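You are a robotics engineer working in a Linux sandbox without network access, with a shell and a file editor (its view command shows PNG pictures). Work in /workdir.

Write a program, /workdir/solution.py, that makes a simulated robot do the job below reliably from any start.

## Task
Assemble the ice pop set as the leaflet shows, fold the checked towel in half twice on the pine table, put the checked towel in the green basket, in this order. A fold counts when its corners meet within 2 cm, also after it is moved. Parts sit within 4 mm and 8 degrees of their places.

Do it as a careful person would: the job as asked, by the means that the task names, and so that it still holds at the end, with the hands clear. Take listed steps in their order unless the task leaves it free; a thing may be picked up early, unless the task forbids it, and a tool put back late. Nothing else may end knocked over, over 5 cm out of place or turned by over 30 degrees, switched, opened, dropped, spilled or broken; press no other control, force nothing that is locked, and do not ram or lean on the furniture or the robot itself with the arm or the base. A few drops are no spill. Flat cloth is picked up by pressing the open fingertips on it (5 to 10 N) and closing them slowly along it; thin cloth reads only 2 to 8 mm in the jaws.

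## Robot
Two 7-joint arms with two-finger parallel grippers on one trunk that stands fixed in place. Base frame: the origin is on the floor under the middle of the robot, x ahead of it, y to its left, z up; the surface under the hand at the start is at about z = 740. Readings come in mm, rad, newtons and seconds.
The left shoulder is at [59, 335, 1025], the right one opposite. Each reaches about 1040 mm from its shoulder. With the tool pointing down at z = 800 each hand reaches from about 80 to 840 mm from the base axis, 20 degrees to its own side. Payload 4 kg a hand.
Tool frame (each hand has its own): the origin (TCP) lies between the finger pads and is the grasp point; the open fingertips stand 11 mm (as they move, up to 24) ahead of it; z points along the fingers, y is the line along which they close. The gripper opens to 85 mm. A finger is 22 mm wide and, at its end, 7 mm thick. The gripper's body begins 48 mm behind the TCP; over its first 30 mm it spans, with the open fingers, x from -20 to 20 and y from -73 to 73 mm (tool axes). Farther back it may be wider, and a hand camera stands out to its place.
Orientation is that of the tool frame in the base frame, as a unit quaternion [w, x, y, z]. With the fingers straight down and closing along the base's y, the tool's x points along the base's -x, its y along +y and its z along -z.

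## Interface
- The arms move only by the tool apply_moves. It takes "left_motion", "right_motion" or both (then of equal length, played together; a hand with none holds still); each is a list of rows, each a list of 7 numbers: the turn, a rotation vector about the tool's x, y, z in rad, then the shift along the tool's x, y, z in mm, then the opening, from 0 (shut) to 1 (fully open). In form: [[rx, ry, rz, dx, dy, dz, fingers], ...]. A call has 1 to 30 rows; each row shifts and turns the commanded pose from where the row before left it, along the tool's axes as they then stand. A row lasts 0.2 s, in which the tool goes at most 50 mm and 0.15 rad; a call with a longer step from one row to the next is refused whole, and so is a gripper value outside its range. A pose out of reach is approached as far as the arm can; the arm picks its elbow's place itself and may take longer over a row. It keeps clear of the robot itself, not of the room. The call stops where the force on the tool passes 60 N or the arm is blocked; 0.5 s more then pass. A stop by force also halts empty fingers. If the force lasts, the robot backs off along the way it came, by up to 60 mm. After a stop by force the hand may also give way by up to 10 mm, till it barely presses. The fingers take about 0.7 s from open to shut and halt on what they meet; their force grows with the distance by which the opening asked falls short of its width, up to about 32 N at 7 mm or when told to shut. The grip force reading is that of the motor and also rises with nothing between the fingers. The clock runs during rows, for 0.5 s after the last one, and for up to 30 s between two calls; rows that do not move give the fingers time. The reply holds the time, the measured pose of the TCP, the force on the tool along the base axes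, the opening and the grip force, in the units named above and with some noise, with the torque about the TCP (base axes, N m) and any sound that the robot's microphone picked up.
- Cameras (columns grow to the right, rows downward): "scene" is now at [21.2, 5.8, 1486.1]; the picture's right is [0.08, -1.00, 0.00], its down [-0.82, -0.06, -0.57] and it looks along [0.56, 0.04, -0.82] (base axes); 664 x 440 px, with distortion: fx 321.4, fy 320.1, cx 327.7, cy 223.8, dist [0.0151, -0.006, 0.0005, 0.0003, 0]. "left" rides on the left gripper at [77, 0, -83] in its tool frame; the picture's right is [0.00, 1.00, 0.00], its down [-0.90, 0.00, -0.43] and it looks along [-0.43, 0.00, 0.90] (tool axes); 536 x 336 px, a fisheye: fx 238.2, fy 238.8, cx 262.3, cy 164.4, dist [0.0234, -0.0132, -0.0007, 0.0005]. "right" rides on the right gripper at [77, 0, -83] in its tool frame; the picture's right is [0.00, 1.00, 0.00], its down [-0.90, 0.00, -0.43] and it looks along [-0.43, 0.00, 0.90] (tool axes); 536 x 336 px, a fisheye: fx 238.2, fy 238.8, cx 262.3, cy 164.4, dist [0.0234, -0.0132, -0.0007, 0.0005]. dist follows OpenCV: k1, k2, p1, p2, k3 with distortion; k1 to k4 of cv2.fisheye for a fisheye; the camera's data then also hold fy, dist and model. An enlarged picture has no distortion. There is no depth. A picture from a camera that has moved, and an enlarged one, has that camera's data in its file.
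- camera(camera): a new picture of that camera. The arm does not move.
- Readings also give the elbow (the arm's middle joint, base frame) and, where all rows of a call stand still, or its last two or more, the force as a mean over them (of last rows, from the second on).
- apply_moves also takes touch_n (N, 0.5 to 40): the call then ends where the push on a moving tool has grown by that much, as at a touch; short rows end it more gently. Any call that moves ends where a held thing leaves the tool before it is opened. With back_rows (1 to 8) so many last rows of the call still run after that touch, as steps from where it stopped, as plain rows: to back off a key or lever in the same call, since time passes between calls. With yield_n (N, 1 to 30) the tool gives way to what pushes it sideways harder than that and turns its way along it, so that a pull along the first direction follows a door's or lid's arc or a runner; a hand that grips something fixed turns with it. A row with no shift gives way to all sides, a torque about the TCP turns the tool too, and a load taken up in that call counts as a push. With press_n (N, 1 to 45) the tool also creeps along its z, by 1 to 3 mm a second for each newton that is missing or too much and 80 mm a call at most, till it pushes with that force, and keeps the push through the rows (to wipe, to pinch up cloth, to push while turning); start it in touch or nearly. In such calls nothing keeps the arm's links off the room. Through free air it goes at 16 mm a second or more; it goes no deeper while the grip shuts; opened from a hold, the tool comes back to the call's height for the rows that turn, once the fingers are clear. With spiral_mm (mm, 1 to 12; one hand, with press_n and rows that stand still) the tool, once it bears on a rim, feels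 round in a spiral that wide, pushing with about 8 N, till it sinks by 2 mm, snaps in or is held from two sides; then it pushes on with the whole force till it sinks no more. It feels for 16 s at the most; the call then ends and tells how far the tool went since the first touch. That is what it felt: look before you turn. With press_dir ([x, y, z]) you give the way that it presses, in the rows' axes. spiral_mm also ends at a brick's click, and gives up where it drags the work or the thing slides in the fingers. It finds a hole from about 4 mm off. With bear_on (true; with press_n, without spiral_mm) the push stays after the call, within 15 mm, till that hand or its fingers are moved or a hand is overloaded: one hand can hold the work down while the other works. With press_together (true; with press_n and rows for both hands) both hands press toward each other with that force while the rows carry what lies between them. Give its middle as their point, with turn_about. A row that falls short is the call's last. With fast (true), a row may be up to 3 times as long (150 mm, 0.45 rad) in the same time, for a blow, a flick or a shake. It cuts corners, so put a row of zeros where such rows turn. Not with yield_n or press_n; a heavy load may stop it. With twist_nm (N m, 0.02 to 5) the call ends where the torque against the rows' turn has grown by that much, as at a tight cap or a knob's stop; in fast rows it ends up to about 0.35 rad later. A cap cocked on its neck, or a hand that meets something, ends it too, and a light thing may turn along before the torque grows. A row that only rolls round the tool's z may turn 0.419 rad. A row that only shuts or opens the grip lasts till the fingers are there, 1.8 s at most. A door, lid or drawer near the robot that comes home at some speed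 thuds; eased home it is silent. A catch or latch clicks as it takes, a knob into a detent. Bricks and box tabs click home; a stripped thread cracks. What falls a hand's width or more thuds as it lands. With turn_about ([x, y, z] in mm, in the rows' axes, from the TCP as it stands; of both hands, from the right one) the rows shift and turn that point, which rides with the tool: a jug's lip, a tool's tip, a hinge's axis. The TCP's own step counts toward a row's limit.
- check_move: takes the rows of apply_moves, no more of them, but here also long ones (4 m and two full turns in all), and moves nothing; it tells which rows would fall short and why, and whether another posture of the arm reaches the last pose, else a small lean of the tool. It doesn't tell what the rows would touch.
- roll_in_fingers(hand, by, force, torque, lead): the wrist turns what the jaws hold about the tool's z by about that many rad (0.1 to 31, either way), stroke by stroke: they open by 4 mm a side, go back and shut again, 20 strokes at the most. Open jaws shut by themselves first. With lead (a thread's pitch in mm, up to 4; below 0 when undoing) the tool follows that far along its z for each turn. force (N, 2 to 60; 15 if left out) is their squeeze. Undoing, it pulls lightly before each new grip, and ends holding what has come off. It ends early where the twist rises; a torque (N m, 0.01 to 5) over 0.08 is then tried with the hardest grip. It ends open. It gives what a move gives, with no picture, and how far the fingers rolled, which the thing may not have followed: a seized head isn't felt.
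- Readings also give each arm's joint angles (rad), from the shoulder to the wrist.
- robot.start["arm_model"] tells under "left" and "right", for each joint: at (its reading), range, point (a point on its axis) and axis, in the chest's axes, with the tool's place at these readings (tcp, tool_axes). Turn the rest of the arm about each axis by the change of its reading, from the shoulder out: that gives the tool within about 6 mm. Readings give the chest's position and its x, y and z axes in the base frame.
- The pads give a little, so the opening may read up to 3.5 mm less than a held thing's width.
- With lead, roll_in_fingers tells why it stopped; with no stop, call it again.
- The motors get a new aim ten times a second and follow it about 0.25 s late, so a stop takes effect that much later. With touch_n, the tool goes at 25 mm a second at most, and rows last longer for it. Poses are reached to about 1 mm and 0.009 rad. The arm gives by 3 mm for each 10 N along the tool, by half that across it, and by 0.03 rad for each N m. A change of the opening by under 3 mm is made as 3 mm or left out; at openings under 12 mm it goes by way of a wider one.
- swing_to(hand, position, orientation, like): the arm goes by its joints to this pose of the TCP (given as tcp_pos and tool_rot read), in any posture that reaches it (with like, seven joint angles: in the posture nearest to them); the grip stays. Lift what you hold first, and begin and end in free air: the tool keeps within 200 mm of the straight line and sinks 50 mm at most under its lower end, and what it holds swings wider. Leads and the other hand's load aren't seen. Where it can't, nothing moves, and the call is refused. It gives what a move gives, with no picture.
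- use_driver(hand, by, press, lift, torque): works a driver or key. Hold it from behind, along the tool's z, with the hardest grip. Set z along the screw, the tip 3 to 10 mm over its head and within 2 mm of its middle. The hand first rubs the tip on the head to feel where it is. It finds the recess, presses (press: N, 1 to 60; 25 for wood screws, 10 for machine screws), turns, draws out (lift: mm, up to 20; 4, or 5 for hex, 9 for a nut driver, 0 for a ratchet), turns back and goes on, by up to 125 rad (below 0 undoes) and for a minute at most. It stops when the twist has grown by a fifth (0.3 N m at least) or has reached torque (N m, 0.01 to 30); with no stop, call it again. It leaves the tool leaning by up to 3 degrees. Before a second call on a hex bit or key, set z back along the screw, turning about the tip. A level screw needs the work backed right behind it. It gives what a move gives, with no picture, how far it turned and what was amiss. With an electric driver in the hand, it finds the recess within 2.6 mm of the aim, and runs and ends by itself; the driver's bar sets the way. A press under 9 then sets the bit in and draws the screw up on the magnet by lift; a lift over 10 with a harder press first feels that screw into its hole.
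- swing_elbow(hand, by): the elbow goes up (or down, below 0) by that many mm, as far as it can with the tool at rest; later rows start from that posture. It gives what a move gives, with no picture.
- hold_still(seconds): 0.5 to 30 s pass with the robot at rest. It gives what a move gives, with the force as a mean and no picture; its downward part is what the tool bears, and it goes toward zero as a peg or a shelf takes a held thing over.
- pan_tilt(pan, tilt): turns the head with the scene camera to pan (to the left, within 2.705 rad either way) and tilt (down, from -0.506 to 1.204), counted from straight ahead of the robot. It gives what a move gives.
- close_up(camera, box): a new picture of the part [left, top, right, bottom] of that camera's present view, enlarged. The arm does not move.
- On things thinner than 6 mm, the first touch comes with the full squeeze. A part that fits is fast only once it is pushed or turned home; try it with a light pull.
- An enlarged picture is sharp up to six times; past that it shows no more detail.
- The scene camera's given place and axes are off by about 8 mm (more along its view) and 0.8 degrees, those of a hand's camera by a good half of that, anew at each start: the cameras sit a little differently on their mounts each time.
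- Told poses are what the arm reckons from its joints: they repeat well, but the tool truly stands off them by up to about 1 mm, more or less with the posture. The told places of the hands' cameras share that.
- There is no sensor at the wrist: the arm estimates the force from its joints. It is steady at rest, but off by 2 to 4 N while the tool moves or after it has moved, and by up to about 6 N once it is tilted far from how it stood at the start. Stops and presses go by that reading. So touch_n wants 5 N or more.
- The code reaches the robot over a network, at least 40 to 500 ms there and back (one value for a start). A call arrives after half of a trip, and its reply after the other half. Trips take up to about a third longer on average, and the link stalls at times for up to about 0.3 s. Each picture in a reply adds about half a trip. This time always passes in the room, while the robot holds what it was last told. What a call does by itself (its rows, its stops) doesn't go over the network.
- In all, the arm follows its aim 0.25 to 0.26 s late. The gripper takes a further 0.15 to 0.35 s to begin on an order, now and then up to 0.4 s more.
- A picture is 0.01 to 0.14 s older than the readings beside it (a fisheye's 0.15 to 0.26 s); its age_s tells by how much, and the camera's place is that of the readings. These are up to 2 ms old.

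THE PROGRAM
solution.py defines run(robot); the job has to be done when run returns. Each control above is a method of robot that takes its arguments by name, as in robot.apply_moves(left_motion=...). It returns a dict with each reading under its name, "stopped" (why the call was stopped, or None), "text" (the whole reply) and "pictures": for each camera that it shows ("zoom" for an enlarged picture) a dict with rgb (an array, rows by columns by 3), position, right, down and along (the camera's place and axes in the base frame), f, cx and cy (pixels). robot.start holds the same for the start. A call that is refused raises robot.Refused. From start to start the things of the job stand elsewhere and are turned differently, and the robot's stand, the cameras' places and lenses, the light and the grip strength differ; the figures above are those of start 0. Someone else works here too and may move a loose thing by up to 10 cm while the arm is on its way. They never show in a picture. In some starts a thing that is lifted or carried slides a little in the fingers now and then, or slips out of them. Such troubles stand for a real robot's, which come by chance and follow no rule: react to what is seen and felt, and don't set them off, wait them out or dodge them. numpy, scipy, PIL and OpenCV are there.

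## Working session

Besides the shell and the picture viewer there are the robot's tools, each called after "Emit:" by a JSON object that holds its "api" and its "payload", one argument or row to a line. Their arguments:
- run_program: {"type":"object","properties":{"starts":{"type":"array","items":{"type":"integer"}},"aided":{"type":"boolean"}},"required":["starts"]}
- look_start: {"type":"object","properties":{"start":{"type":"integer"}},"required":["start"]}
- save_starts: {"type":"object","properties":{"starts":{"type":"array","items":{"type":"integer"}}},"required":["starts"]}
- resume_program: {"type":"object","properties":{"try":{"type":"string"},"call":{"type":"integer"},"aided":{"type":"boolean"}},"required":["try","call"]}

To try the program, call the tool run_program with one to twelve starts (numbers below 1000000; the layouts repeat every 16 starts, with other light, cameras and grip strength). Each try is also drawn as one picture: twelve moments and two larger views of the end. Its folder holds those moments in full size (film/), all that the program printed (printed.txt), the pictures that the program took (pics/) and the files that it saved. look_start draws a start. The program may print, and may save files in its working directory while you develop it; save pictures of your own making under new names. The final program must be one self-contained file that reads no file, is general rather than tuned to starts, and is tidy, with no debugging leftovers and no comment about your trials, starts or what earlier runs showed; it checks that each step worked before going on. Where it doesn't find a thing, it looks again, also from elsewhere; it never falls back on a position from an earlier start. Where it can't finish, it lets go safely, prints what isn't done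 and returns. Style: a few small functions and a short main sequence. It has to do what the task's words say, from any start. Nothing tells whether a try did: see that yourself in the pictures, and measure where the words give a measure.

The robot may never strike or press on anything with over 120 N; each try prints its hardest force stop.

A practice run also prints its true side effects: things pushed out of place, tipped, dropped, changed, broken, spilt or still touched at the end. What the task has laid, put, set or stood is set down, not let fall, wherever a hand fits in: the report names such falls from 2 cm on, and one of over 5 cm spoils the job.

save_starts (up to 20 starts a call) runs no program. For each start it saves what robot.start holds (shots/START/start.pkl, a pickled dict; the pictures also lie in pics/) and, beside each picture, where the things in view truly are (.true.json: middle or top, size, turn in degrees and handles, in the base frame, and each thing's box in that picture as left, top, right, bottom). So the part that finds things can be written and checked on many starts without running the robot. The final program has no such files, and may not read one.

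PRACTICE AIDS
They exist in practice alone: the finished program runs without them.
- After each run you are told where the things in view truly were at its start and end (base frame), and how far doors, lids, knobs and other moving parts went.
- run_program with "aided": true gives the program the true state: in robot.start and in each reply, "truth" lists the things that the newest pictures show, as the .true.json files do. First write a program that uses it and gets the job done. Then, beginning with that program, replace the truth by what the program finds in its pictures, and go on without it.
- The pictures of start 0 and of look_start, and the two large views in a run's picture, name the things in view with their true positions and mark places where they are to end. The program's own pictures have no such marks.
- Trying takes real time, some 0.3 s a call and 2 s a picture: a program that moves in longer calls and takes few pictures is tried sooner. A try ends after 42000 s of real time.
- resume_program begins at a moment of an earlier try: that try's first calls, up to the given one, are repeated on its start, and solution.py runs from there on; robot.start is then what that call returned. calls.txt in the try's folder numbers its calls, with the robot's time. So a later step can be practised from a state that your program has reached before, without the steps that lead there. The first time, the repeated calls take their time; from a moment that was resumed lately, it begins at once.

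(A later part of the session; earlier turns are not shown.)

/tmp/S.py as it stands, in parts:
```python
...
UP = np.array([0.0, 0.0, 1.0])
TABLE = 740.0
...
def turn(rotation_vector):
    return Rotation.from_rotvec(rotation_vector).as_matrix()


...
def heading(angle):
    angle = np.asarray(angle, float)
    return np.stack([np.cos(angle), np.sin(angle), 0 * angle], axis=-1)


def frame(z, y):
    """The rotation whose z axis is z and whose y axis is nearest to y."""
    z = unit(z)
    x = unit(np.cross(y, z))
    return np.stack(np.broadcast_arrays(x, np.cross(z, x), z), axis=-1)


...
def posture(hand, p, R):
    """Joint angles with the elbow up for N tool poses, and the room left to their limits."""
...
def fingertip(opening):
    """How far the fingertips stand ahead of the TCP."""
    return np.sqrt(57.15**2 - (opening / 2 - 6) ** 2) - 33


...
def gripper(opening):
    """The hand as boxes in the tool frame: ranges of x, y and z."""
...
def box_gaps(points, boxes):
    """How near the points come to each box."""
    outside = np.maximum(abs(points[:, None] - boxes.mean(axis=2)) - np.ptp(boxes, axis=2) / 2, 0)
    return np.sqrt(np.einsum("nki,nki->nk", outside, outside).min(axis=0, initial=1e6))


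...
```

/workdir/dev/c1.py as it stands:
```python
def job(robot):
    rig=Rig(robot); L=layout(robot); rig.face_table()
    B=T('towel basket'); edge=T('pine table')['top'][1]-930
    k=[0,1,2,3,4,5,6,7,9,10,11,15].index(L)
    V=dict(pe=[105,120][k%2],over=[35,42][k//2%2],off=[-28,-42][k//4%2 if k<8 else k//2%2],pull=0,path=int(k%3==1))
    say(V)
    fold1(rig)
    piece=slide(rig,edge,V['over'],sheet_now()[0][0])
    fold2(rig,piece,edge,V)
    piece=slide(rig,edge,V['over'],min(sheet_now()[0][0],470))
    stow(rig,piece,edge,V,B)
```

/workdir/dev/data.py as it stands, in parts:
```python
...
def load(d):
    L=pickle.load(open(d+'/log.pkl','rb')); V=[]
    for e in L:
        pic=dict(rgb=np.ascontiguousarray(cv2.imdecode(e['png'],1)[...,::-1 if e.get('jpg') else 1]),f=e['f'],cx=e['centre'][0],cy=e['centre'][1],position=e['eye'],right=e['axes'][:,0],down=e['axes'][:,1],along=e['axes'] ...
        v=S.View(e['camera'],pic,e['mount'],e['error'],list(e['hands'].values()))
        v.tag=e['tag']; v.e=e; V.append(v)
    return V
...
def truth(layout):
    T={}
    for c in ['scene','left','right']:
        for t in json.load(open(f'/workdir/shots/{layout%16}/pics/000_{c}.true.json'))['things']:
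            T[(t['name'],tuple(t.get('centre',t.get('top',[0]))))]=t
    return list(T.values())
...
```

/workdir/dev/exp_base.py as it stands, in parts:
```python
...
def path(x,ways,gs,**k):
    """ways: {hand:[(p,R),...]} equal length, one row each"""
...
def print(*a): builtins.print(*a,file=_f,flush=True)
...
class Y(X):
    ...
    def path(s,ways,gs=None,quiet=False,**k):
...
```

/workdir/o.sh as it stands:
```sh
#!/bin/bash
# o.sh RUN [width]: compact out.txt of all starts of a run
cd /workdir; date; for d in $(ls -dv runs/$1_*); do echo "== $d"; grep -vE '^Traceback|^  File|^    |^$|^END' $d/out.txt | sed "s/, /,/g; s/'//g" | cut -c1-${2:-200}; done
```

```bash
cd /workdir && ./o.sh 014 170 | grep -vE "fold1 GAPS|flat GAPS|pinch w" | sed 's/ open [0-9.]* top [0-9]*//'
```

```text
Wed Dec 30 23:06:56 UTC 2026
== runs/014_start0
{pe: 105,over: 35,off: -28,pull: 0,path: 0}
  slide F [0.9 3.7 8.2] z 756.2 756.0
  46.1  apply r [ 494.2 -339.4  833.1] F [2.3,-0.7,-0.3] w 75.2 0.0 q [ 0.5  0.7  0.8  1.9 -0.6  0.9 -1. ] stopped in row 3 (right hand): the held thing left the tool; th
49 slid GAPS [4,13,495,491,494,492] rel [[26,-495,-9],[28,-493,-22],[2,-3,-2]]
  over 24.9 yaw 2.8 L,W 489 495 157
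  flat w 2.3 slant 0 flap 21.7 F [ 3.2 -4.1 -2.1] err [ 0.47 -1.15  0.6 ]
61 top2 GAPS [4,14,331,344,345,330] rel [[12,-232,236],[15,-243,245],[2,-3,-2]]
64 down2 GAPS [4,19,31,44,42,33] rel [[8,10,29],[6,-5,42],[3,-3,-2]]
74 fold2 GAPS [4,3,21,25,22,24] rel [[-3,21,-2],[-1,22,1],[2,-3,-2]]
  slide F [1.7 3.6 8.7] z 758.4 757.3
  85.4  apply r [ 469.6 -340.1  835.3] F [0.5,-0.6,-1.1] w 75.2 0.1 q [ 0.2  0.5  0.3  1.9 -0.2  0.7 -1.3] stopped in row 3 (right hand): the held thing left the tool; th
88 slid GAPS [4,3,21,24,21,24] rel [[-2,21,-2],[-1,21,1],[2,-3,-2]]
  over 33.0 yaw -0.2 L,W 254 252 150
  flat w 4.3 slant 15 flap 26.1 F [ 3.6 -5.1 -3.2] err [-0.23 -1.21 -0.2 ]
  way [[180,308,45,40],[180,250,45,35],[90,223,50,25],[-55,80,60,15],[-92,20,70,15]]
100 hang GAPS [11,10,26,34,25,32] rel [[-2,6,-26],[-11,8,-21],[11,-4,2]]
110 in GAPS [8,8,35,40,32,42] rel [[1,35,-1],[-7,32,-1],[5,-7,-1]]
118 end GAPS [8,8,36,41,33,43] rel [[1,36,-1],[-7,33,-1],[5,-7,-1]]
== runs/014_start1
{pe: 120,over: 35,off: -28,pull: 0,path: 1}
  slide F [1.5 3.5 8.8] z 755.9 755.6
  52.5  apply r [ 492.4 -439.8  832.4] F [1.5,1.6,-0.1] w 72.8 0.2 q [-0.1  0.6  0.3  1.8 -0.2  0.8 -1.1] stopped in row 3 (right hand): the held thing left the tool; the
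56 slid GAPS [4,13,495,492,495,493] rel [[25,-495,-6],[28,-494,-19],[3,-2,-2]]
  over 24.6 yaw 2.5 L,W 489 495 155
  flat w 2.8 slant 20 flap 18.5 F [ 2.5  0.5 -0.4] err [-0.25 -1.16 -0.7 ]
69 top2 GAPS [4,8,340,347,347,340] rel [[14,-243,238],[17,-246,245],[3,-2,-2]]
73 down2 GAPS [3,14,31,46,45,33] rel [[5,-1,31],[7,-7,44],[3,-1,-2]]
83 fold2 GAPS [4,7,13,19,18,14] rel [[5,12,-2],[8,16,4],[3,-2,-2]]
  slide F [0.7 4.4 9.1] z 757.4 757.0
  95.2  apply r [ 469.5 -440.1  834.7] F [1.7,2.1,-0.4] w 73.2 0.0 q [-0.   0.6  0.3  1.9 -0.3  0.7 -1.1] stopped in row 3 (right hand): the held thing left the tool; the
98 slid GAPS [4,7,13,19,18,14] rel [[6,12,-2],[8,16,4],[3,-2,-2]]
  over 33.0 yaw -0.2 L,W 236 235 155
  flat w 13.9 slant 15 flap 26.1 F [ 0.2 -0.3 -0.3] err [ 0.06 -1.21 -0.9 ]
  way [[140,289,50,15],[140,219,60,15],[60,184,65,15],[-55,90,60,15],[-92,20,75,15]]
111 hang GAPS [8,11,16,24,16,22] rel [[-10,-3,-13],[-13,7,-8],[7,-4,1]]
121 in GAPS [14,3,27,39,27,39] rel [[-13,24,0],[-16,22,1],[-1,-14,0]]
128 end GAPS [3,21,26,41,40,27] rel [[-24,-2,-11],[-39,11,-3],[0,-2,3]]
== runs/014_start2
{pe: 105,over: 42,off: -28,pull: 0,path: 0}
  slide F [-0.8  1.8  8.5] z 755.9 755.9
  51.2  apply r [ 505.3 -539.7  832.2] F [0.6,0.2,0.0] w 75.1 0.1 q [-0.4  0.7  0.   1.7 -0.   0.8 -1.1] stopped in row 3 (right hand): the held thing left the tool; the 
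54 slid GAPS [4,22,492,477,480,489] rel [[22,-492,-17],[20,-479,-35],[2,-3,-2]]
  over 30.8 yaw 2.2 L,W 489 490 155
  flat w 3.2 slant 35 flap 21.9 F [-0.7 -2.7 -2.6] err [-0.9  -0.81 -1.1 ]
68 top2 GAPS [3,29,339,325,325,339] rel [[16,-242,238],[24,-248,210],[2,-2,-2]]
73 down2 GAPS [3,29,40,28,29,41] rel [[9,-11,38],[16,-22,12],[2,-2,-2]]
84 fold2 GAPS [3,13,31,38,36,33] rel [[-8,30,-2],[-1,35,9],[2,-2,-2]]
  slide F [0.9 3.8 8.2] z 757.5 757.3
  96.0  apply r [ 469.4 -540.3  833.3] F [-0.2,0.1,-1.1] w 75.1 0.1 q [-0.6  0.6 -0.2  1.8  0.2  0.8 -1.2] stopped in row 3 (right hand): the held thing left the tool; th
99 slid GAPS [3,12,30,37,34,32] rel [[-6,30,-2],[0,34,8],[2,-2,-2]]
  over 39.9 yaw -0.2 L,W 255 248 158
  flat w 4.3 slant 30 flap 30.3 F [-0.4 -2.1 -0.5] err [-1.49 -0.87  0.  ]
ValueError: setting an array element with a sequence. The requested array has an inhomogeneous shape after 1 dimensions. The detected shape was (5,) + inhomogeneous part.
== runs/014_start3
{pe: 120,over: 42,off: -28,pull: 0,path: 0}
  slide F [0.6 4.9 9.2] z 756.7 756.1
55 slid GAPS [4,23,494,482,485,491] rel [[18,-494,-12],[23,-484,-33],[3,-3,-2]]
  over 27.9 yaw 1.7 L,W 486 494 156
  flat w 2.4 slant 25 flap 20.4 F [ 2.3 -0.6 -7.2] err [-0.04 -0.76 -0.1 ]
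69 top2 GAPS [4,42,337,336,337,336] rel [[7,-238,239],[34,-259,214],[3,-3,-2]]
74 down2 GAPS [4,43,35,41,43,37] rel [[2,2,35],[28,-28,18],[2,-3,-2]]
85 fold2 GAPS [4,9,24,26,21,29] rel [[-6,24,-2],[-1,21,5],[2,-4,-2]]
  slide F [0.7 5.1 8.8] z 757.8 757.4
  100.3  apply r [ 432.2 -603.8  916. ] F [0.9,2.9,0.7] w 74.8 0.1 q [-3.1 -1.1 -1.5  1.6 -1.1  1.6  0. ] right hand out of reach,approached as far as the arm can: row 3 
<run_path>.Mishap: the right hand was stopped (out of reach)
== runs/014_start4
{pe: 105,over: 35,off: -42,pull: 0,path: 1}
  slide F [0.  0.2 8.8] z 756.5 756.3
61 slid GAPS [4,13,496,494,496,494] rel [[21,-496,-4],[24,-496,-17],[4,-2,-2]]
  over 24.1 yaw 2.3 L,W 489 495 158
  flat w 2.3 slant 25 flap 17.6 F [ 0.3 -1.8 -1.1] err [ 0.02 -1.07 -0.6 ]
76 top2 GAPS [4,8,339,345,346,339] rel [[12,-243,237],[14,-244,245],[4,-2,-2]]
81 down2 GAPS [4,8,35,43,42,36] rel [[4,-11,33],[6,-10,41],[4,-2,-2]]
92 fold2 GAPS [4,4,24,27,25,26] rel [[-3,24,-2],[-2,25,2],[4,-2,-2]]
  slide F [-0.7  2.6  9.5] z 758.0 757.6
108 slid GAPS [4,4,24,27,25,26] rel [[-2,24,-2],[-2,25,2],[4,-2,-2]]
  over 32.6 yaw 0.2 L,W 240 239 161
  flat w 4.9 slant 25 flap 24.0 F [ 0.3 -2.8 -2.6] err [-0.42 -1.05 -1.1 ]
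  way [[140,296,70,30],[140,226,70,25],[60,191,65,25],[-55,90,75,25],[-92,20,80,25]]
122 hang GAPS [9,11,28,36,29,34] rel [[-5,9,-27],[-14,13,-22],[8,-4,2]]
132 in GAPS [59,6,39,93,38,92] rel [[-16,36,0],[-21,32,0],[55,-23,0]]
141 end GAPS [59,6,39,93,38,92] rel [[-16,36,0],[-21,32,0],[55,-23,0]]
== runs/014_start5
{pe: 120,over: 35,off: -42,pull: 0,path: 0}
  30.1  apply l [445.   27.2 837.1] F [0.7,-1.3,2.2] w 2.3 41.9 q [ 0.1  1.7 -2.1  1.5  1.6  2.1  3.1] left hand out of reach,approached as far as the arm can: row 22 (ro
  30.1  apply r [ 468.7 -437.2  830.5] F [-0.2,0.6,-0.7] w 2.1 41.4 q [ 0.2  0.7  0.7  1.8 -0.5  1.  -0.8] left hand out of reach,approached as far as the arm can: row 22
  33.1  apply l [448.8  27.8 878.6] F [1.5,1.1,2.0] w 30.4 0.1 q [ 0.1  1.6 -2.1  1.5  1.5  2.1  3.1] left hand out of reach,approached as far as the arm can: row 2 (row 
  33.1  apply r [ 476.  -436.7  880.4] F [0.1,0.5,-1.2] w 29.9 0.0 q [ 0.2  0.7  0.8  1.7 -0.4  1.1 -0.9] left hand out of reach,approached as far as the arm can: row 2 (
  34.8  apply l [425.7 190.8 939.4] F [0.2,1.1,-0.6] w 30.4 0.1 q [-0.3  1.4 -2.1  1.8  1.2  2.   3.1] left hand out of reach,approached as far as the arm can: row 5 (row
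  34.8  apply r [ 456.9 -460.6  879.8] F [0.9,1.7,-0.1] w 29.9 0.1 q [ 0.2  0.6  0.8  1.7 -0.4  1.1 -0.8] left hand out of reach,approached as far as the arm can: row 5 (
  slide F [-0.5  2.2  6.7] z 756.9 753.8
  44.3  apply r [ 416.2 -439.9  834.4] F [-0.1,0.1,-1.5] w 73.3 0.1 q [ 0.2  0.5  0.7  2.1 -0.5  0.7 -0.7] stopped in row 3 (right hand): the held thing left the tool; th
47 slid GAPS [10,16,495,493,496,492] rel [[5,-495,-6],[16,-496,-18],[10,-3,-2]]
  over 32.4 yaw 0.3 L,W 495 495 153
  flat w 2.3 slant 10 flap 26.7 F [-0.3 -1.3 -2.4] err [ 0.55 -1.15 -0.7 ]
62 top2 GAPS [10,14,339,345,346,338] rel [[4,-247,233],[15,-247,243],[10,-3,-2]]
66 down2 GAPS [10,14,39,48,48,40] rel [[3,-16,36],[14,-12,45],[10,-3,-2]]
77 fold2 GAPS [10,11,5,11,16,8] rel [[5,3,0],[15,6,4],[10,-3,-2]]
  slide F [-0.1  5.7  9.4] z 759.1 758.7
92 slid GAPS [10,14,5,12,19,6] rel [[5,2,0],[18,4,5],[10,-2,-2]]
  over 29.9 yaw 1.7 L,W 239 240 156
  flat w 4.4 slant 15 flap 23.4 F [-0.5 -0.3 -1.7] err [ 0.82 -1.27  0.5 ]
  way [[180,295,55,15],[180,237,55,15],[90,210,55,15],[-55,80,60,15],[-92,20,75,15]]
106 hang GAPS [15,11,9,25,19,19] rel [[-3,9,-1],[-6,18,5],[15,4,3]]
116 in GAPS [21,5,3,25,5,21] rel [[0,3,1],[-4,0,3],[21,-3,0]]
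124 end GAPS [21,6,4,25,5,22] rel [[0,4,1],[-4,0,3],[21,-3,0]]
== runs/014_start6
{pe: 105,over: 42,off: -42,pull: 0,path: 0}
  slide F [0.7 2.9 9.4] z 756.5 756.3
50 slid GAPS [4,20,490,477,480,488] rel [[20,-490,-20],[25,-478,-36],[4,-2,-2]]
  over 31.3 yaw 2.2 L,W 488 489 158
  flat w 3.0 slant 10 flap 27.4 F [1.7 0.1 2.1] err [ 0.61 -1.2   0.1 ]
62 top2 GAPS [4,30,341,325,326,341] rel [[12,-242,241],[19,-247,212],[4,-2,-2]]
66 down2 GAPS [4,29,51,35,36,52] rel [[4,-20,47],[11,-29,20],[4,-2,-2]]
76 fold2 GAPS [3,17,42,45,42,46] rel [[-18,39,-1],[-10,38,15],[3,-2,-1]]
  slide F [0.1 2.8 7.1] z 758.3 758.3
  88.6  apply r [ 468.4 -390.7  835.6] F [1.2,0.3,1.9] w 74.1 0.1 q [ 0.3  0.6  0.6  1.9 -0.5  0.8 -0.9] stopped in row 3 (right hand): the held thing left the tool; the 
91 slid GAPS [3,18,42,44,41,45] rel [[-14,40,-1],[-6,38,15],[3,-2,-1]]
  over 41.1 yaw -0.6 L,W 261 256 158
  flat w 4.9 slant 5 flap 36.0 F [ 1.8 -0.9 -1.9] err [-0.49 -1.11 -0.8 ]
  way [[180,305,45,10],[180,247,45,5],[90,220,55,5],[-55,80,60,5],[-92,20,75,5]]
104 hang GAPS [7,20,41,44,39,43] rel [[-8,7,-40],[-23,15,-29],[7,1,0]]
113 in GAPS [37,12,53,71,49,75] rel [[-2,53,0],[0,48,11],[35,-13,0]]
120 end GAPS [37,12,52,71,48,75] rel [[-2,52,0],[0,47,11],[35,-14,0]]
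== runs/014_start7
{pe: 120,over: 42,off: -42,pull: 0,path: 1}
  slide F [-0.4  3.5  9.3] z 756.6 756.5
  49.3  apply r [ 500.8 -390.1  832.5] F [-0.6,0.4,-1.3] w 73.5 0.1 q [ 0.2  0.6  0.6  1.8 -0.5  0.8 -1. ] stopped in row 3 (right hand): the held thing left the tool; th
52 slid GAPS [3,20,491,478,480,489] rel [[20,-491,-18],[22,-479,-35],[2,-2,-2]]
  over 32.7 yaw 2.1 L,W 490 490 156
  flat w 3.1 slant 10 flap 28.7 F [-0.8 -4.3 -3.3] err [-0.17 -1.18  0.3 ]
65 top2 GAPS [3,24,337,326,327,337] rel [[13,-238,239],[17,-245,216],[2,-2,-2]]
69 down2 GAPS [3,22,44,36,37,45] rel [[3,-9,43],[8,-24,27],[2,-2,-2]]
79 fold2 GAPS [3,30,52,35,32,54] rel [[-7,52,-1],[-6,27,17],[2,-2,-1]]
  slide F [-0.5  3.1  9.7] z 758.1 757.9
  92.0  apply r [ 469.  -390.7  835.1] F [-1.2,0.0,-1.5] w 73.5 0.1 q [ 0.3  0.6  0.6  1.9 -0.5  0.8 -0.9] stopped in row 3 (right hand): the held thing left the tool; th
95 slid GAPS [3,30,52,35,33,54] rel [[-5,52,-1],[-5,28,17],[3,-2,-1]]
  over 41.2 yaw -0.1 L,W 238 224 164
  flat w 15.7 slant 5 flap 36.2 F [-1.5 -2.  -4.7] err [-0.22 -1.38 -0.2 ]
  way [[140,281,45,15],[140,211,50,15],[60,176,50,5],[-55,90,60,5],[-92,20,75,5]]
108 hang GAPS [5,22,56,62,60,57] rel [[-21,11,-51],[-36,25,-42],[5,1,-1]]
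117 in GAPS [8,8,66,68,65,70] rel [[11,66,-1],[10,64,7],[7,-4,-1]]
125 end GAPS [8,8,65,67,64,69] rel [[11,65,-1],[10,63,7],[7,-4,-1]]
== runs/014_start9
{pe: 105,over: 35,off: -28,pull: 0,path: 0}
  slide F [1.3 1.  8.6] z 756.0 755.8
  43.9  apply r [ 497.9 -440.   832.7] F [-0.5,-0.7,-0.8] w 74.8 0.0 q [ 0.   0.6  0.4  1.8 -0.3  0.8 -1. ] stopped in row 3 (right hand): the held thing left the tool; t
47 slid GAPS [4,14,495,494,496,493] rel [[22,-495,-4],[25,-496,-18],[4,-2,-2]]
  over 25.6 yaw 2.1 L,W 489 495 155
  flat w 2.8 slant 20 flap 19.2 F [ 1.5 -2.2 -0.1] err [-0.09 -0.84  0.1 ]
60 top2 GAPS [4,9,338,347,347,338] rel [[13,-243,236],[16,-246,245],[4,-2,-2]]
64 down2 GAPS [4,15,32,47,47,33] rel [[8,-7,31],[9,-17,43],[3,-2,-2]]
74 fold2 GAPS [4,4,28,33,32,29] rel [[8,27,-2],[9,31,0],[3,-2,-2]]
  slide F [-0.6  2.2  8.5] z 757.5 757.5
  85.6  apply r [ 469.6 -440.1  834.7] F [-0.7,-1.7,0.0] w 74.8 0.1 q [ 0.   0.6  0.4  1.9 -0.4  0.7 -1. ] stopped in row 3 (right hand): the held thing left the tool; th
88 slid GAPS [4,3,27,31,30,28] rel [[8,26,-2],[8,29,-1],[4,-2,-2]]
  over 32.9 yaw 0.2 L,W 261 260 143
  flat w 5.3 slant 15 flap 26.1 F [ 0.7 -0.9 -0.5] err [-0.42 -0.95 -0.9 ]
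  way [[180,315,55,15],[180,257,55,15],[90,230,55,15],[-55,80,60,15],[-92,20,75,15]]
101 hang GAPS [9,7,30,35,28,35] rel [[-11,1,-28],[-14,6,-24],[5,-8,2]]
111 in GAPS [8,3,46,49,43,52] rel [[-31,34,0],[-31,31,1],[0,-8,0]]
119 end GAPS [7,3,46,49,43,51] rel [[-31,34,0],[-31,31,1],[0,-7,0]]
== runs/014_start10
{pe: 120,over: 35,off: -28,pull: 0,path: 0}
  check: left hand would fall short: row 4,5,6,7,8,9,10,11,12,13,14,15,16 (row 4: joint 6,7 at its end (1 is at the shoulder); short by 10.0 mm and 0.122 rad; another pos
  12.5  swing l [496.7  -3.1 949.8] F [-1.1,2.0,1.5] w 85.1 0.2 q [ 0.7  0.6  0.   1.3 -0.   1.2 -2.1] 
  slide F [1.8 2.1 9.3] z 756.6 756.7
48 slid GAPS [3,15,496,494,496,494] rel [[17,-496,-2],[17,-496,-17],[2,-2,-2]]
  over 26.4 yaw 1.6 L,W 491 495 155
  flat w 2.5 slant 25 flap 18.8 F [ 1.2 -1.7  0.3] err [-0.29 -1.46 -0.9 ]
61 top2 GAPS [3,10,340,350,350,340] rel [[10,-245,236],[11,-252,244],[2,-2,-2]]
65 down2 GAPS [4,20,29,49,48,31] rel [[6,-3,29],[6,-15,46],[3,-3,-2]]
74 fold2 GAPS [4,7,10,17,15,12] rel [[5,9,-2],[6,14,3],[3,-3,-2]]
  slide F [2.4 2.3 9.5] z 758.1 758.0
87 slid GAPS [4,8,10,17,16,11] rel [[4,9,-2],[6,15,3],[3,-2,-2]]
  over 33.5 yaw -0.4 L,W 237 235 157
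  flat w 12.9 slant 25 flap 24.8 F [ 2.2 -1.2 -1.5] err [-0.04 -1.55 -1.1 ]
  way [[180,291,55,25],[180,233,55,25],[90,206,55,25],[-55,80,60,25],[-92,20,75,25]]
99 hang GAPS [6,16,27,39,32,32] rel [[-26,-1,-8],[-29,15,-4],[5,-4,2]]
108 in GAPS [5,2,29,29,28,30] rel [[-29,5,-1],[-28,5,1],[0,-5,-1]]
115 end GAPS [16,14,12,36,22,27] rel [[-10,4,-7],[-22,5,1],[9,-14,1]]
== runs/014_start11
{pe: 105,over: 42,off: -42,pull: 0,path: 1}
  slide F [-0.6  3.4  9.4] z 756.2 756.5
  50.1  apply r [ 456.  -390.4  833.8] F [-0.2,1.6,1.0] w 75.5 0.0 q [ 0.2  0.5  0.5  2.  -0.4  0.7 -1. ] stopped in row 3 (right hand): the held thing left the tool; the
53 slid GAPS [4,20,492,479,481,490] rel [[22,-492,-17],[22,-480,-34],[4,-2,-2]]
  over 30.7 yaw 2.3 L,W 489 491 156
  flat w 11.9 slant 5 flap 27.9 F [ 0.2 -7.   6.1] err [-0.52 -1.88 -1.  ]
68 top2 GAPS [4,11,332,342,342,332] rel [[11,-236,234],[16,-245,239],[4,-2,-2]]
73 down2 GAPS [5,7,48,54,53,49] rel [[6,-16,45],[12,-18,49],[5,-1,-2]]
85 fold2 GAPS [5,13,26,26,23,31] rel [[-12,24,-1],[-1,22,7],[5,-2,-1]]
  slide F [-0.1  2.   7.7] z 758.2 757.9
  98.5  apply r [ 432.4 -390.5  835.6] F [0.8,0.9,1.1] w 75.1 0.1 q [ 0.2  0.5  0.5  2.1 -0.4  0.7 -1. ] stopped in row 3 (right hand): the held thing left the tool; the 
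102 slid GAPS [4,13,26,25,23,30] rel [[-10,25,-1],[0,22,8],[4,-2,-1]]
  over 40.2 yaw 0.1 L,W 256 247 153
  flat w 11.2 slant 5 flap 35.3 F [ 0.  -5.8  5.2] err [-0.62 -1.92  0.  ]
  way [[140,300,60,5],[140,230,70,5],[60,195,65,5],[-55,90,60,5],[-92,20,75,5]]
116 hang GAPS [9,30,31,33,27,36] rel [[-7,6,-30],[-22,-12,-11],[8,-5,1]]
126 in GAPS [33,37,45,60,33,78] rel [[-1,45,0],[-28,19,0],[2,-33,0]]
134 end GAPS [33,37,45,60,33,78] rel [[-1,45,0],[-28,19,0],[2,-33,0]]
== runs/014_start15
{pe: 120,over: 42,off: -42,pull: 0,path: 0}
  slide F [0.6 0.9 8.9] z 756.8 756.4
  56.7  apply r [ 498.5 -490.2  834.6] F [0.1,-0.7,1.3] w 74.8 0.1 q [-0.1  0.6  0.4  1.8 -0.3  0.8 -0.9] stopped in row 3 (right hand): the held thing left the tool; the
60 slid GAPS [29,21,491,457,478,470] rel [[23,-491,-17],[21,-477,-33],[21,-21,0]]
  over 32.1 yaw 2.4 L,W 489 490 156
  flat w 3.1 slant 25 flap 25.6 F [ 0.5 -2.1 -2.2] err [-0.87 -0.87 -0.3 ]
75 top2 GAPS [29,26,340,310,326,325] rel [[14,-241,240],[15,-246,214],[21,-21,0]]
79 down2 GAPS [29,25,42,26,30,47] rel [[5,-4,42],[7,-20,22],[22,-19,0]]
90 fold2 GAPS [29,32,45,50,25,72] rel [[-10,44,0],[-7,17,17],[21,-21,0]]
  slide F [3.1 1.9 8.4] z 757.6 757.6
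  103.9  apply r [ 469.  -490.2  835.4] F [-1.0,-2.0,2.2] w 75.3 0.1 q [-0.3  0.6  0.2  1.8 -0.1  0.7 -1.1] stopped in row 3 (right hand): the held thing left the tool; t
108 slid GAPS [29,32,45,49,24,71] rel [[-8,45,0],[-7,17,16],[20,-21,0]]
  over 41.4 yaw -0.6 L,W 237 230 164
  flat w 15.7 slant 35 flap 31.0 F [-0.6 -3.2 -2. ] err [ 0.53 -0.82 -0.3 ]
  way [[180,286,55,40],[180,228,55,35],[90,201,55,40],[-55,80,95,35],[-92,20,100,35]]
121 hang GAPS [29,17,39,64,37,61] rel [[-10,8,-37],[-22,15,-27],[28,-5,9]]
132 in GAPS [4,9,54,56,53,58] rel [[-34,43,-1],[-34,40,8],[0,-4,-1]]
140 end GAPS [4,9,54,56,53,58] rel [[-34,43,-1],[-34,40,8],[0,-4,-1]]
```

```bash
cd /workdir
python3 - <<'E'
import sys,pickle; sys.path.insert(0,'/workdir/dev')
from data import *
for L in range(16):
    s=pickle.load(open(f'/workdir/shots/{L}/start.pkl','rb'))
    print(L,np.round(s['left_joint angles'],1),np.round(s['right_joint angles'],1))
E
grep -h " q \[" runs/012_start*/out.txt | grep swing | awk '{$1="";print}' | cut -c1-170 | head -20
cat > /tmp/r.py <<'E'
import sys; sys.path.insert(0,'dev')
from data import *
from S import *
def edge_frame(u,slant,pitch):
    v=np.cross(UP,u)
    return turn(-u*np.radians(pitch))@frame(v*np.cos(np.radians(slant))+u*np.sin(np.radians(slant)),-UP)
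def tipped(tip,R,w=0): return tip-R[:,2]*fingertip(w),R
for L in range(16):
    B=[t for t in truth(L) if t['name']=='towel basket'][0]
    b=np.array(B['top']); b[2]=TABLE; a=np.radians(B['yaw']); left=heading(a)*np.sign(np.sin(a)); far=np.cross(left,UP)
    rim=np.array([b+left*s+far*f+UP*z for z in (20,35,50) for s in np.linspace(-157,157,60) for f in (-107,107)]+[b+left*s+far*f+UP*z for z in (20,35,50) for s in (-157,157) for f in np.linspace(-107,107,40)])
    def wp(s,z,pitch,t): return tipped(b+far*25+left*s+UP*z,edge_frame(far,t,pitch))
    def choose(s,z,pitch,t0):
        c=sorted((abs(t-t0)+.5*abs(p-pitch)+1.5*dz,dz,p,t) for t in range(0,70,5) for p in range(40,141,5) for dz in (0,5,10,15,20))
        for _,dz,p,t in c:
            P=wp(s,z+dz,p,t)
            if posture('right',*P)[1][0]>.1 and box_gaps((rim-P[0])@P[1],gripper(26)).min()>4: return s,z+dz,p,t
    print(L,b[:2],B['yaw'],choose(140,230,60,0),choose(-85,22,62,0),choose(-60,22,62,0),'|',choose(-140,230,110,0),choose(85,22,118,0))
E
python3 /tmp/r.py
```

```text
0 [-0.2  0.5  0.5  1.4 -0.3  1.3 -2.4] [ 0.8  0.4 -0.1  1.5  0.   1.2  2.3]
1 [-0.7  0.5 -1.2  1.6  0.5  1.4  2.5] [-0.1  0.5 -0.7  1.3  0.3  1.4  2.5]
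2 [-0.1  0.6 -0.8  1.4  0.4  1.3  2.5] [-0.6  0.6 -1.2  1.5  0.5  1.4  2.4]
3 [-0.3  0.3 -0.6  1.5  0.2  1.3  2.8] [ 0.   0.6 -0.6  1.3  0.3  1.4  2.5]
4 [-0.7  0.4 -1.2  1.5  0.4  1.5  2.6] [-0.   0.4 -0.7  1.4  0.2  1.4  2.4]
5 [-1.   0.6 -1.7  1.6  0.6  1.6  2.5] [ 0.6  0.3 -0.1  1.5  0.   1.3  2.4]
6 [-0.9  0.7 -1.6  1.6  0.7  1.6  2.4] [ 0.2  0.6 -0.5  1.2  0.3  1.4  2.5]
7 [ 2.1 -0.8  1.3  1.7  0.8  1.7  2.3] [ 0.4  0.5 -0.4  1.5  0.2  1.2  2.4]
8 [-0.   0.4  0.6  1.4 -0.2  1.3 -2.5] [ 0.4  0.4 -0.3  1.3  0.1  1.5  2.5]
9 [ 0.4  0.5  0.9  1.4 -0.4  1.4 -2.7] [ 0.   0.6 -0.6  1.4  0.3  1.3  2.5]
10 [ 0.5  0.5  0.8  1.5 -0.4  1.3 -2.8] [-0.2  0.6 -0.9  1.5  0.4  1.3  2.5]
11 [ 0.3  0.4  1.   1.4 -0.4  1.5 -2.4] [ 0.6  0.3 -0.1  1.4  0.   1.4  2.4]
12 [ 0.6  0.6  1.3  1.6 -0.5  1.4 -2.5] [ 0.4  0.4 -0.3  1.3  0.1  1.5  2.5]
13 [-0.6  0.7 -1.2  1.4  0.7  1.5  2.5] [ 0.1  0.4 -0.6  1.4  0.2  1.4  2.4]
14 [-1.   0.6 -1.6  1.6  0.6  1.6  2.5] [ 0.5  0.5 -0.2  1.4  0.1  1.3  2.4]
15 [-0.1  0.3 -0.4  1.4  0.1  1.4  2.8] [ 0.   0.5 -0.6  1.3  0.3  1.4  2.5]
 survey swing l [ 520.3 130.8 1108.2] F [0.1, 0.4, -0.1] w 85.3 0.0 q [0.6 0.6 0. 0.9 0.3 1.8 1. ]
0 [848.  31.] -93.0 (140, 230, 40, 30) (-85, 22, 65, 20) (-60, 22, 70, 20) | (-140, 230, 105, 35) (85, 22, 50, 25)
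1 [ 812. -161.] -98.0 (140, 230, 50, 15) (-85, 22, 65, 5) (-60, 22, 65, 5) | (-140, 230, 110, 20) (85, 22, 75, 15)
2 [ 948. -230.] -115.0 (140, 230, 40, 40) (-85, 22, 65, 20) (-60, 22, 70, 25) | (-140, 230, 105, 40) (85, 22, 50, 30)
3 [ 719. -198.] -92.0 (140, 230, 55, 0) (-85, 22, 65, 0) (-60, 22, 65, 0) | (-140, 230, 110, 5) (85, 22, 100, 5)
4 [ 849. -189.] -69.0 (140, 230, 60, 25) (-85, 22, 75, 30) (-60, 22, 70, 30) | (-140, 230, 110, 30) (85, 22, 115, 20)
5 [ 766. -121.] -94.0 (140, 230, 55, 10) (-85, 22, 65, 0) (-60, 22, 65, 0) | (-140, 230, 110, 15) (85, 22, 80, 10)
6 [ 767. -122.] -98.0 (140, 230, 45, 5) (-85, 22, 65, 0) (-60, 22, 65, 0) | (-140, 230, 110, 15) (85, 22, 65, 5)
7 [817. -65.] -107.0 (140, 230, 40, 15) (-85, 22, 65, 0) (-60, 22, 65, 5) | (-140, 230, 55, 0) (85, 22, 45, 5)
8 [809. -70.] -84.0 (140, 230, 50, 20) (-85, 22, 65, 15) (-60, 22, 70, 15) | (-140, 230, 110, 25) (85, 22, 95, 25)
9 [ 768. -128.] -71.0 (140, 230, 60, 15) (-85, 22, 65, 15) (-60, 22, 70, 15) | (-140, 230, 110, 15) (85, 22, 105, 10)
10 [ 804. -199.] -85.0 (140, 230, 55, 15) (-85, 22, 65, 15) (-60, 22, 70, 15) | (-140, 230, 110, 20) (85, 22, 110, 20)
11 [ 709. -132.] -81.0 (140, 230, 60, 5) (-85, 22, 65, 0) (-60, 22, 65, 0) | (-140, 230, 110, 5) (85, 22, 115, 10)
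12 [847. -77.] -114.0 (140, 230, 40, 20) (-85, 22, 65, 0) (-60, 22, 65, 5) | (-140, 230, 55, 0) (85, 22, 50, 10)
13 [ 801. -102.] -80.0 (140, 230, 60, 20) (-85, 22, 65, 15) (-60, 22, 70, 15) | (-140, 230, 110, 25) (85, 22, 110, 25)
14 [779. -96.] -94.0 (140, 230, 45, 10) (-85, 22, 65, 5) (-60, 22, 65, 5) | (-140, 230, 100, 15) (85, 22, 70, 10)
15 [ 930. -151.] -67.0 (140, 230, 60, 40) (-85, 22, 85, 45) (-60, 22, 80, 45) | (-140, 230, 110, 45) (85, 22, 105, 35)
```

```bash
cd /workdir; ls; ls src dev runs | head -150; wc -l src/*; cat mk.sh o.sh
```

```text
__pycache__
dev
last.sh
mk.sh
mont.py
o.sh
pics
runs
shots
solution.py
src
start0
tagpics.py
truth.py
dev:
base.py
c1.py
cloth.py
data.py
e1.py
e2.py
e3.py
e4.py
e5.py
e6.py
exp_base.py
hooks.py
kin.py
last_assembly_build.py
s1.py
s2.py
show.py
t_all.sh
t_cal.py
t_crop.py
t_find.py
t_obs.py
t_plan.py
t_prof.py
t_stock.py
tags.py

runs:
002_start1
003_start1
004_start1
004_start6
004_start7
004_start9
005_start1
005_start6
005_start7
006_start11
006_start15
006_start2
006_start6
007_start6
008_start1
008_start10
008_start11
008_start15
008_start2
008_start3
008_start4
008_start5
008_start6
008_start9
009_start0
009_start7
010_start16
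010_start17
010_start18
010_start20
010_start21
010_start23
010_start24
010_start25
010_start27
010_start28
010_start29
010_start30
011_start32
011_start35
011_start36
011_start39
011_start41
011_start45
012_start33
012_start34
012_start37
012_start38
012_start40
012_start42
012_start43
012_start44
012_start46
012_start47
012_start51
012_start61
013_start0
013_start1
013_start10
013_start11
013_start15
013_start2
013_start3
013_start4
013_start5
013_start6
013_start7
013_start9
014_start0
014_start1
014_start10
014_start11
014_start15
014_start2
014_start3
014_start4
014_start5
014_start6
014_start7
014_start9

src:
a_base.py
b_kin.py
c_rig.py
d_calib.py
e_shapes.py
f_find.py
g_plan.py
h_assemble.py
   70 src/a_base.py
   57 src/b_kin.py
  157 src/c_rig.py
   80 src/d_calib.py
  167 src/e_shapes.py
  183 src/f_find.py
  184 src/g_plan.py
  221 src/h_assemble.py
 1119 total
#!/bin/bash
# mk.sh EXPERIMENT : src/*.py + dev hooks + experiment (defines job(robot))
cd /workdir; cat src/[a-y]_*.py dev/hooks.py "$@" > solution.py; python3 -m py_compile solution.py; date
#!/bin/bash
# o.sh RUN [width]: compact out.txt of all starts of a run
cd /workdir; date; for d in $(ls -dv runs/$1_*); do echo "== $d"; grep -vE '^Traceback|^  File|^    |^$|^END' $d/out.txt | sed "s/, /,/g; s/'//g" | cut -c1-${2:-200}; done
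```

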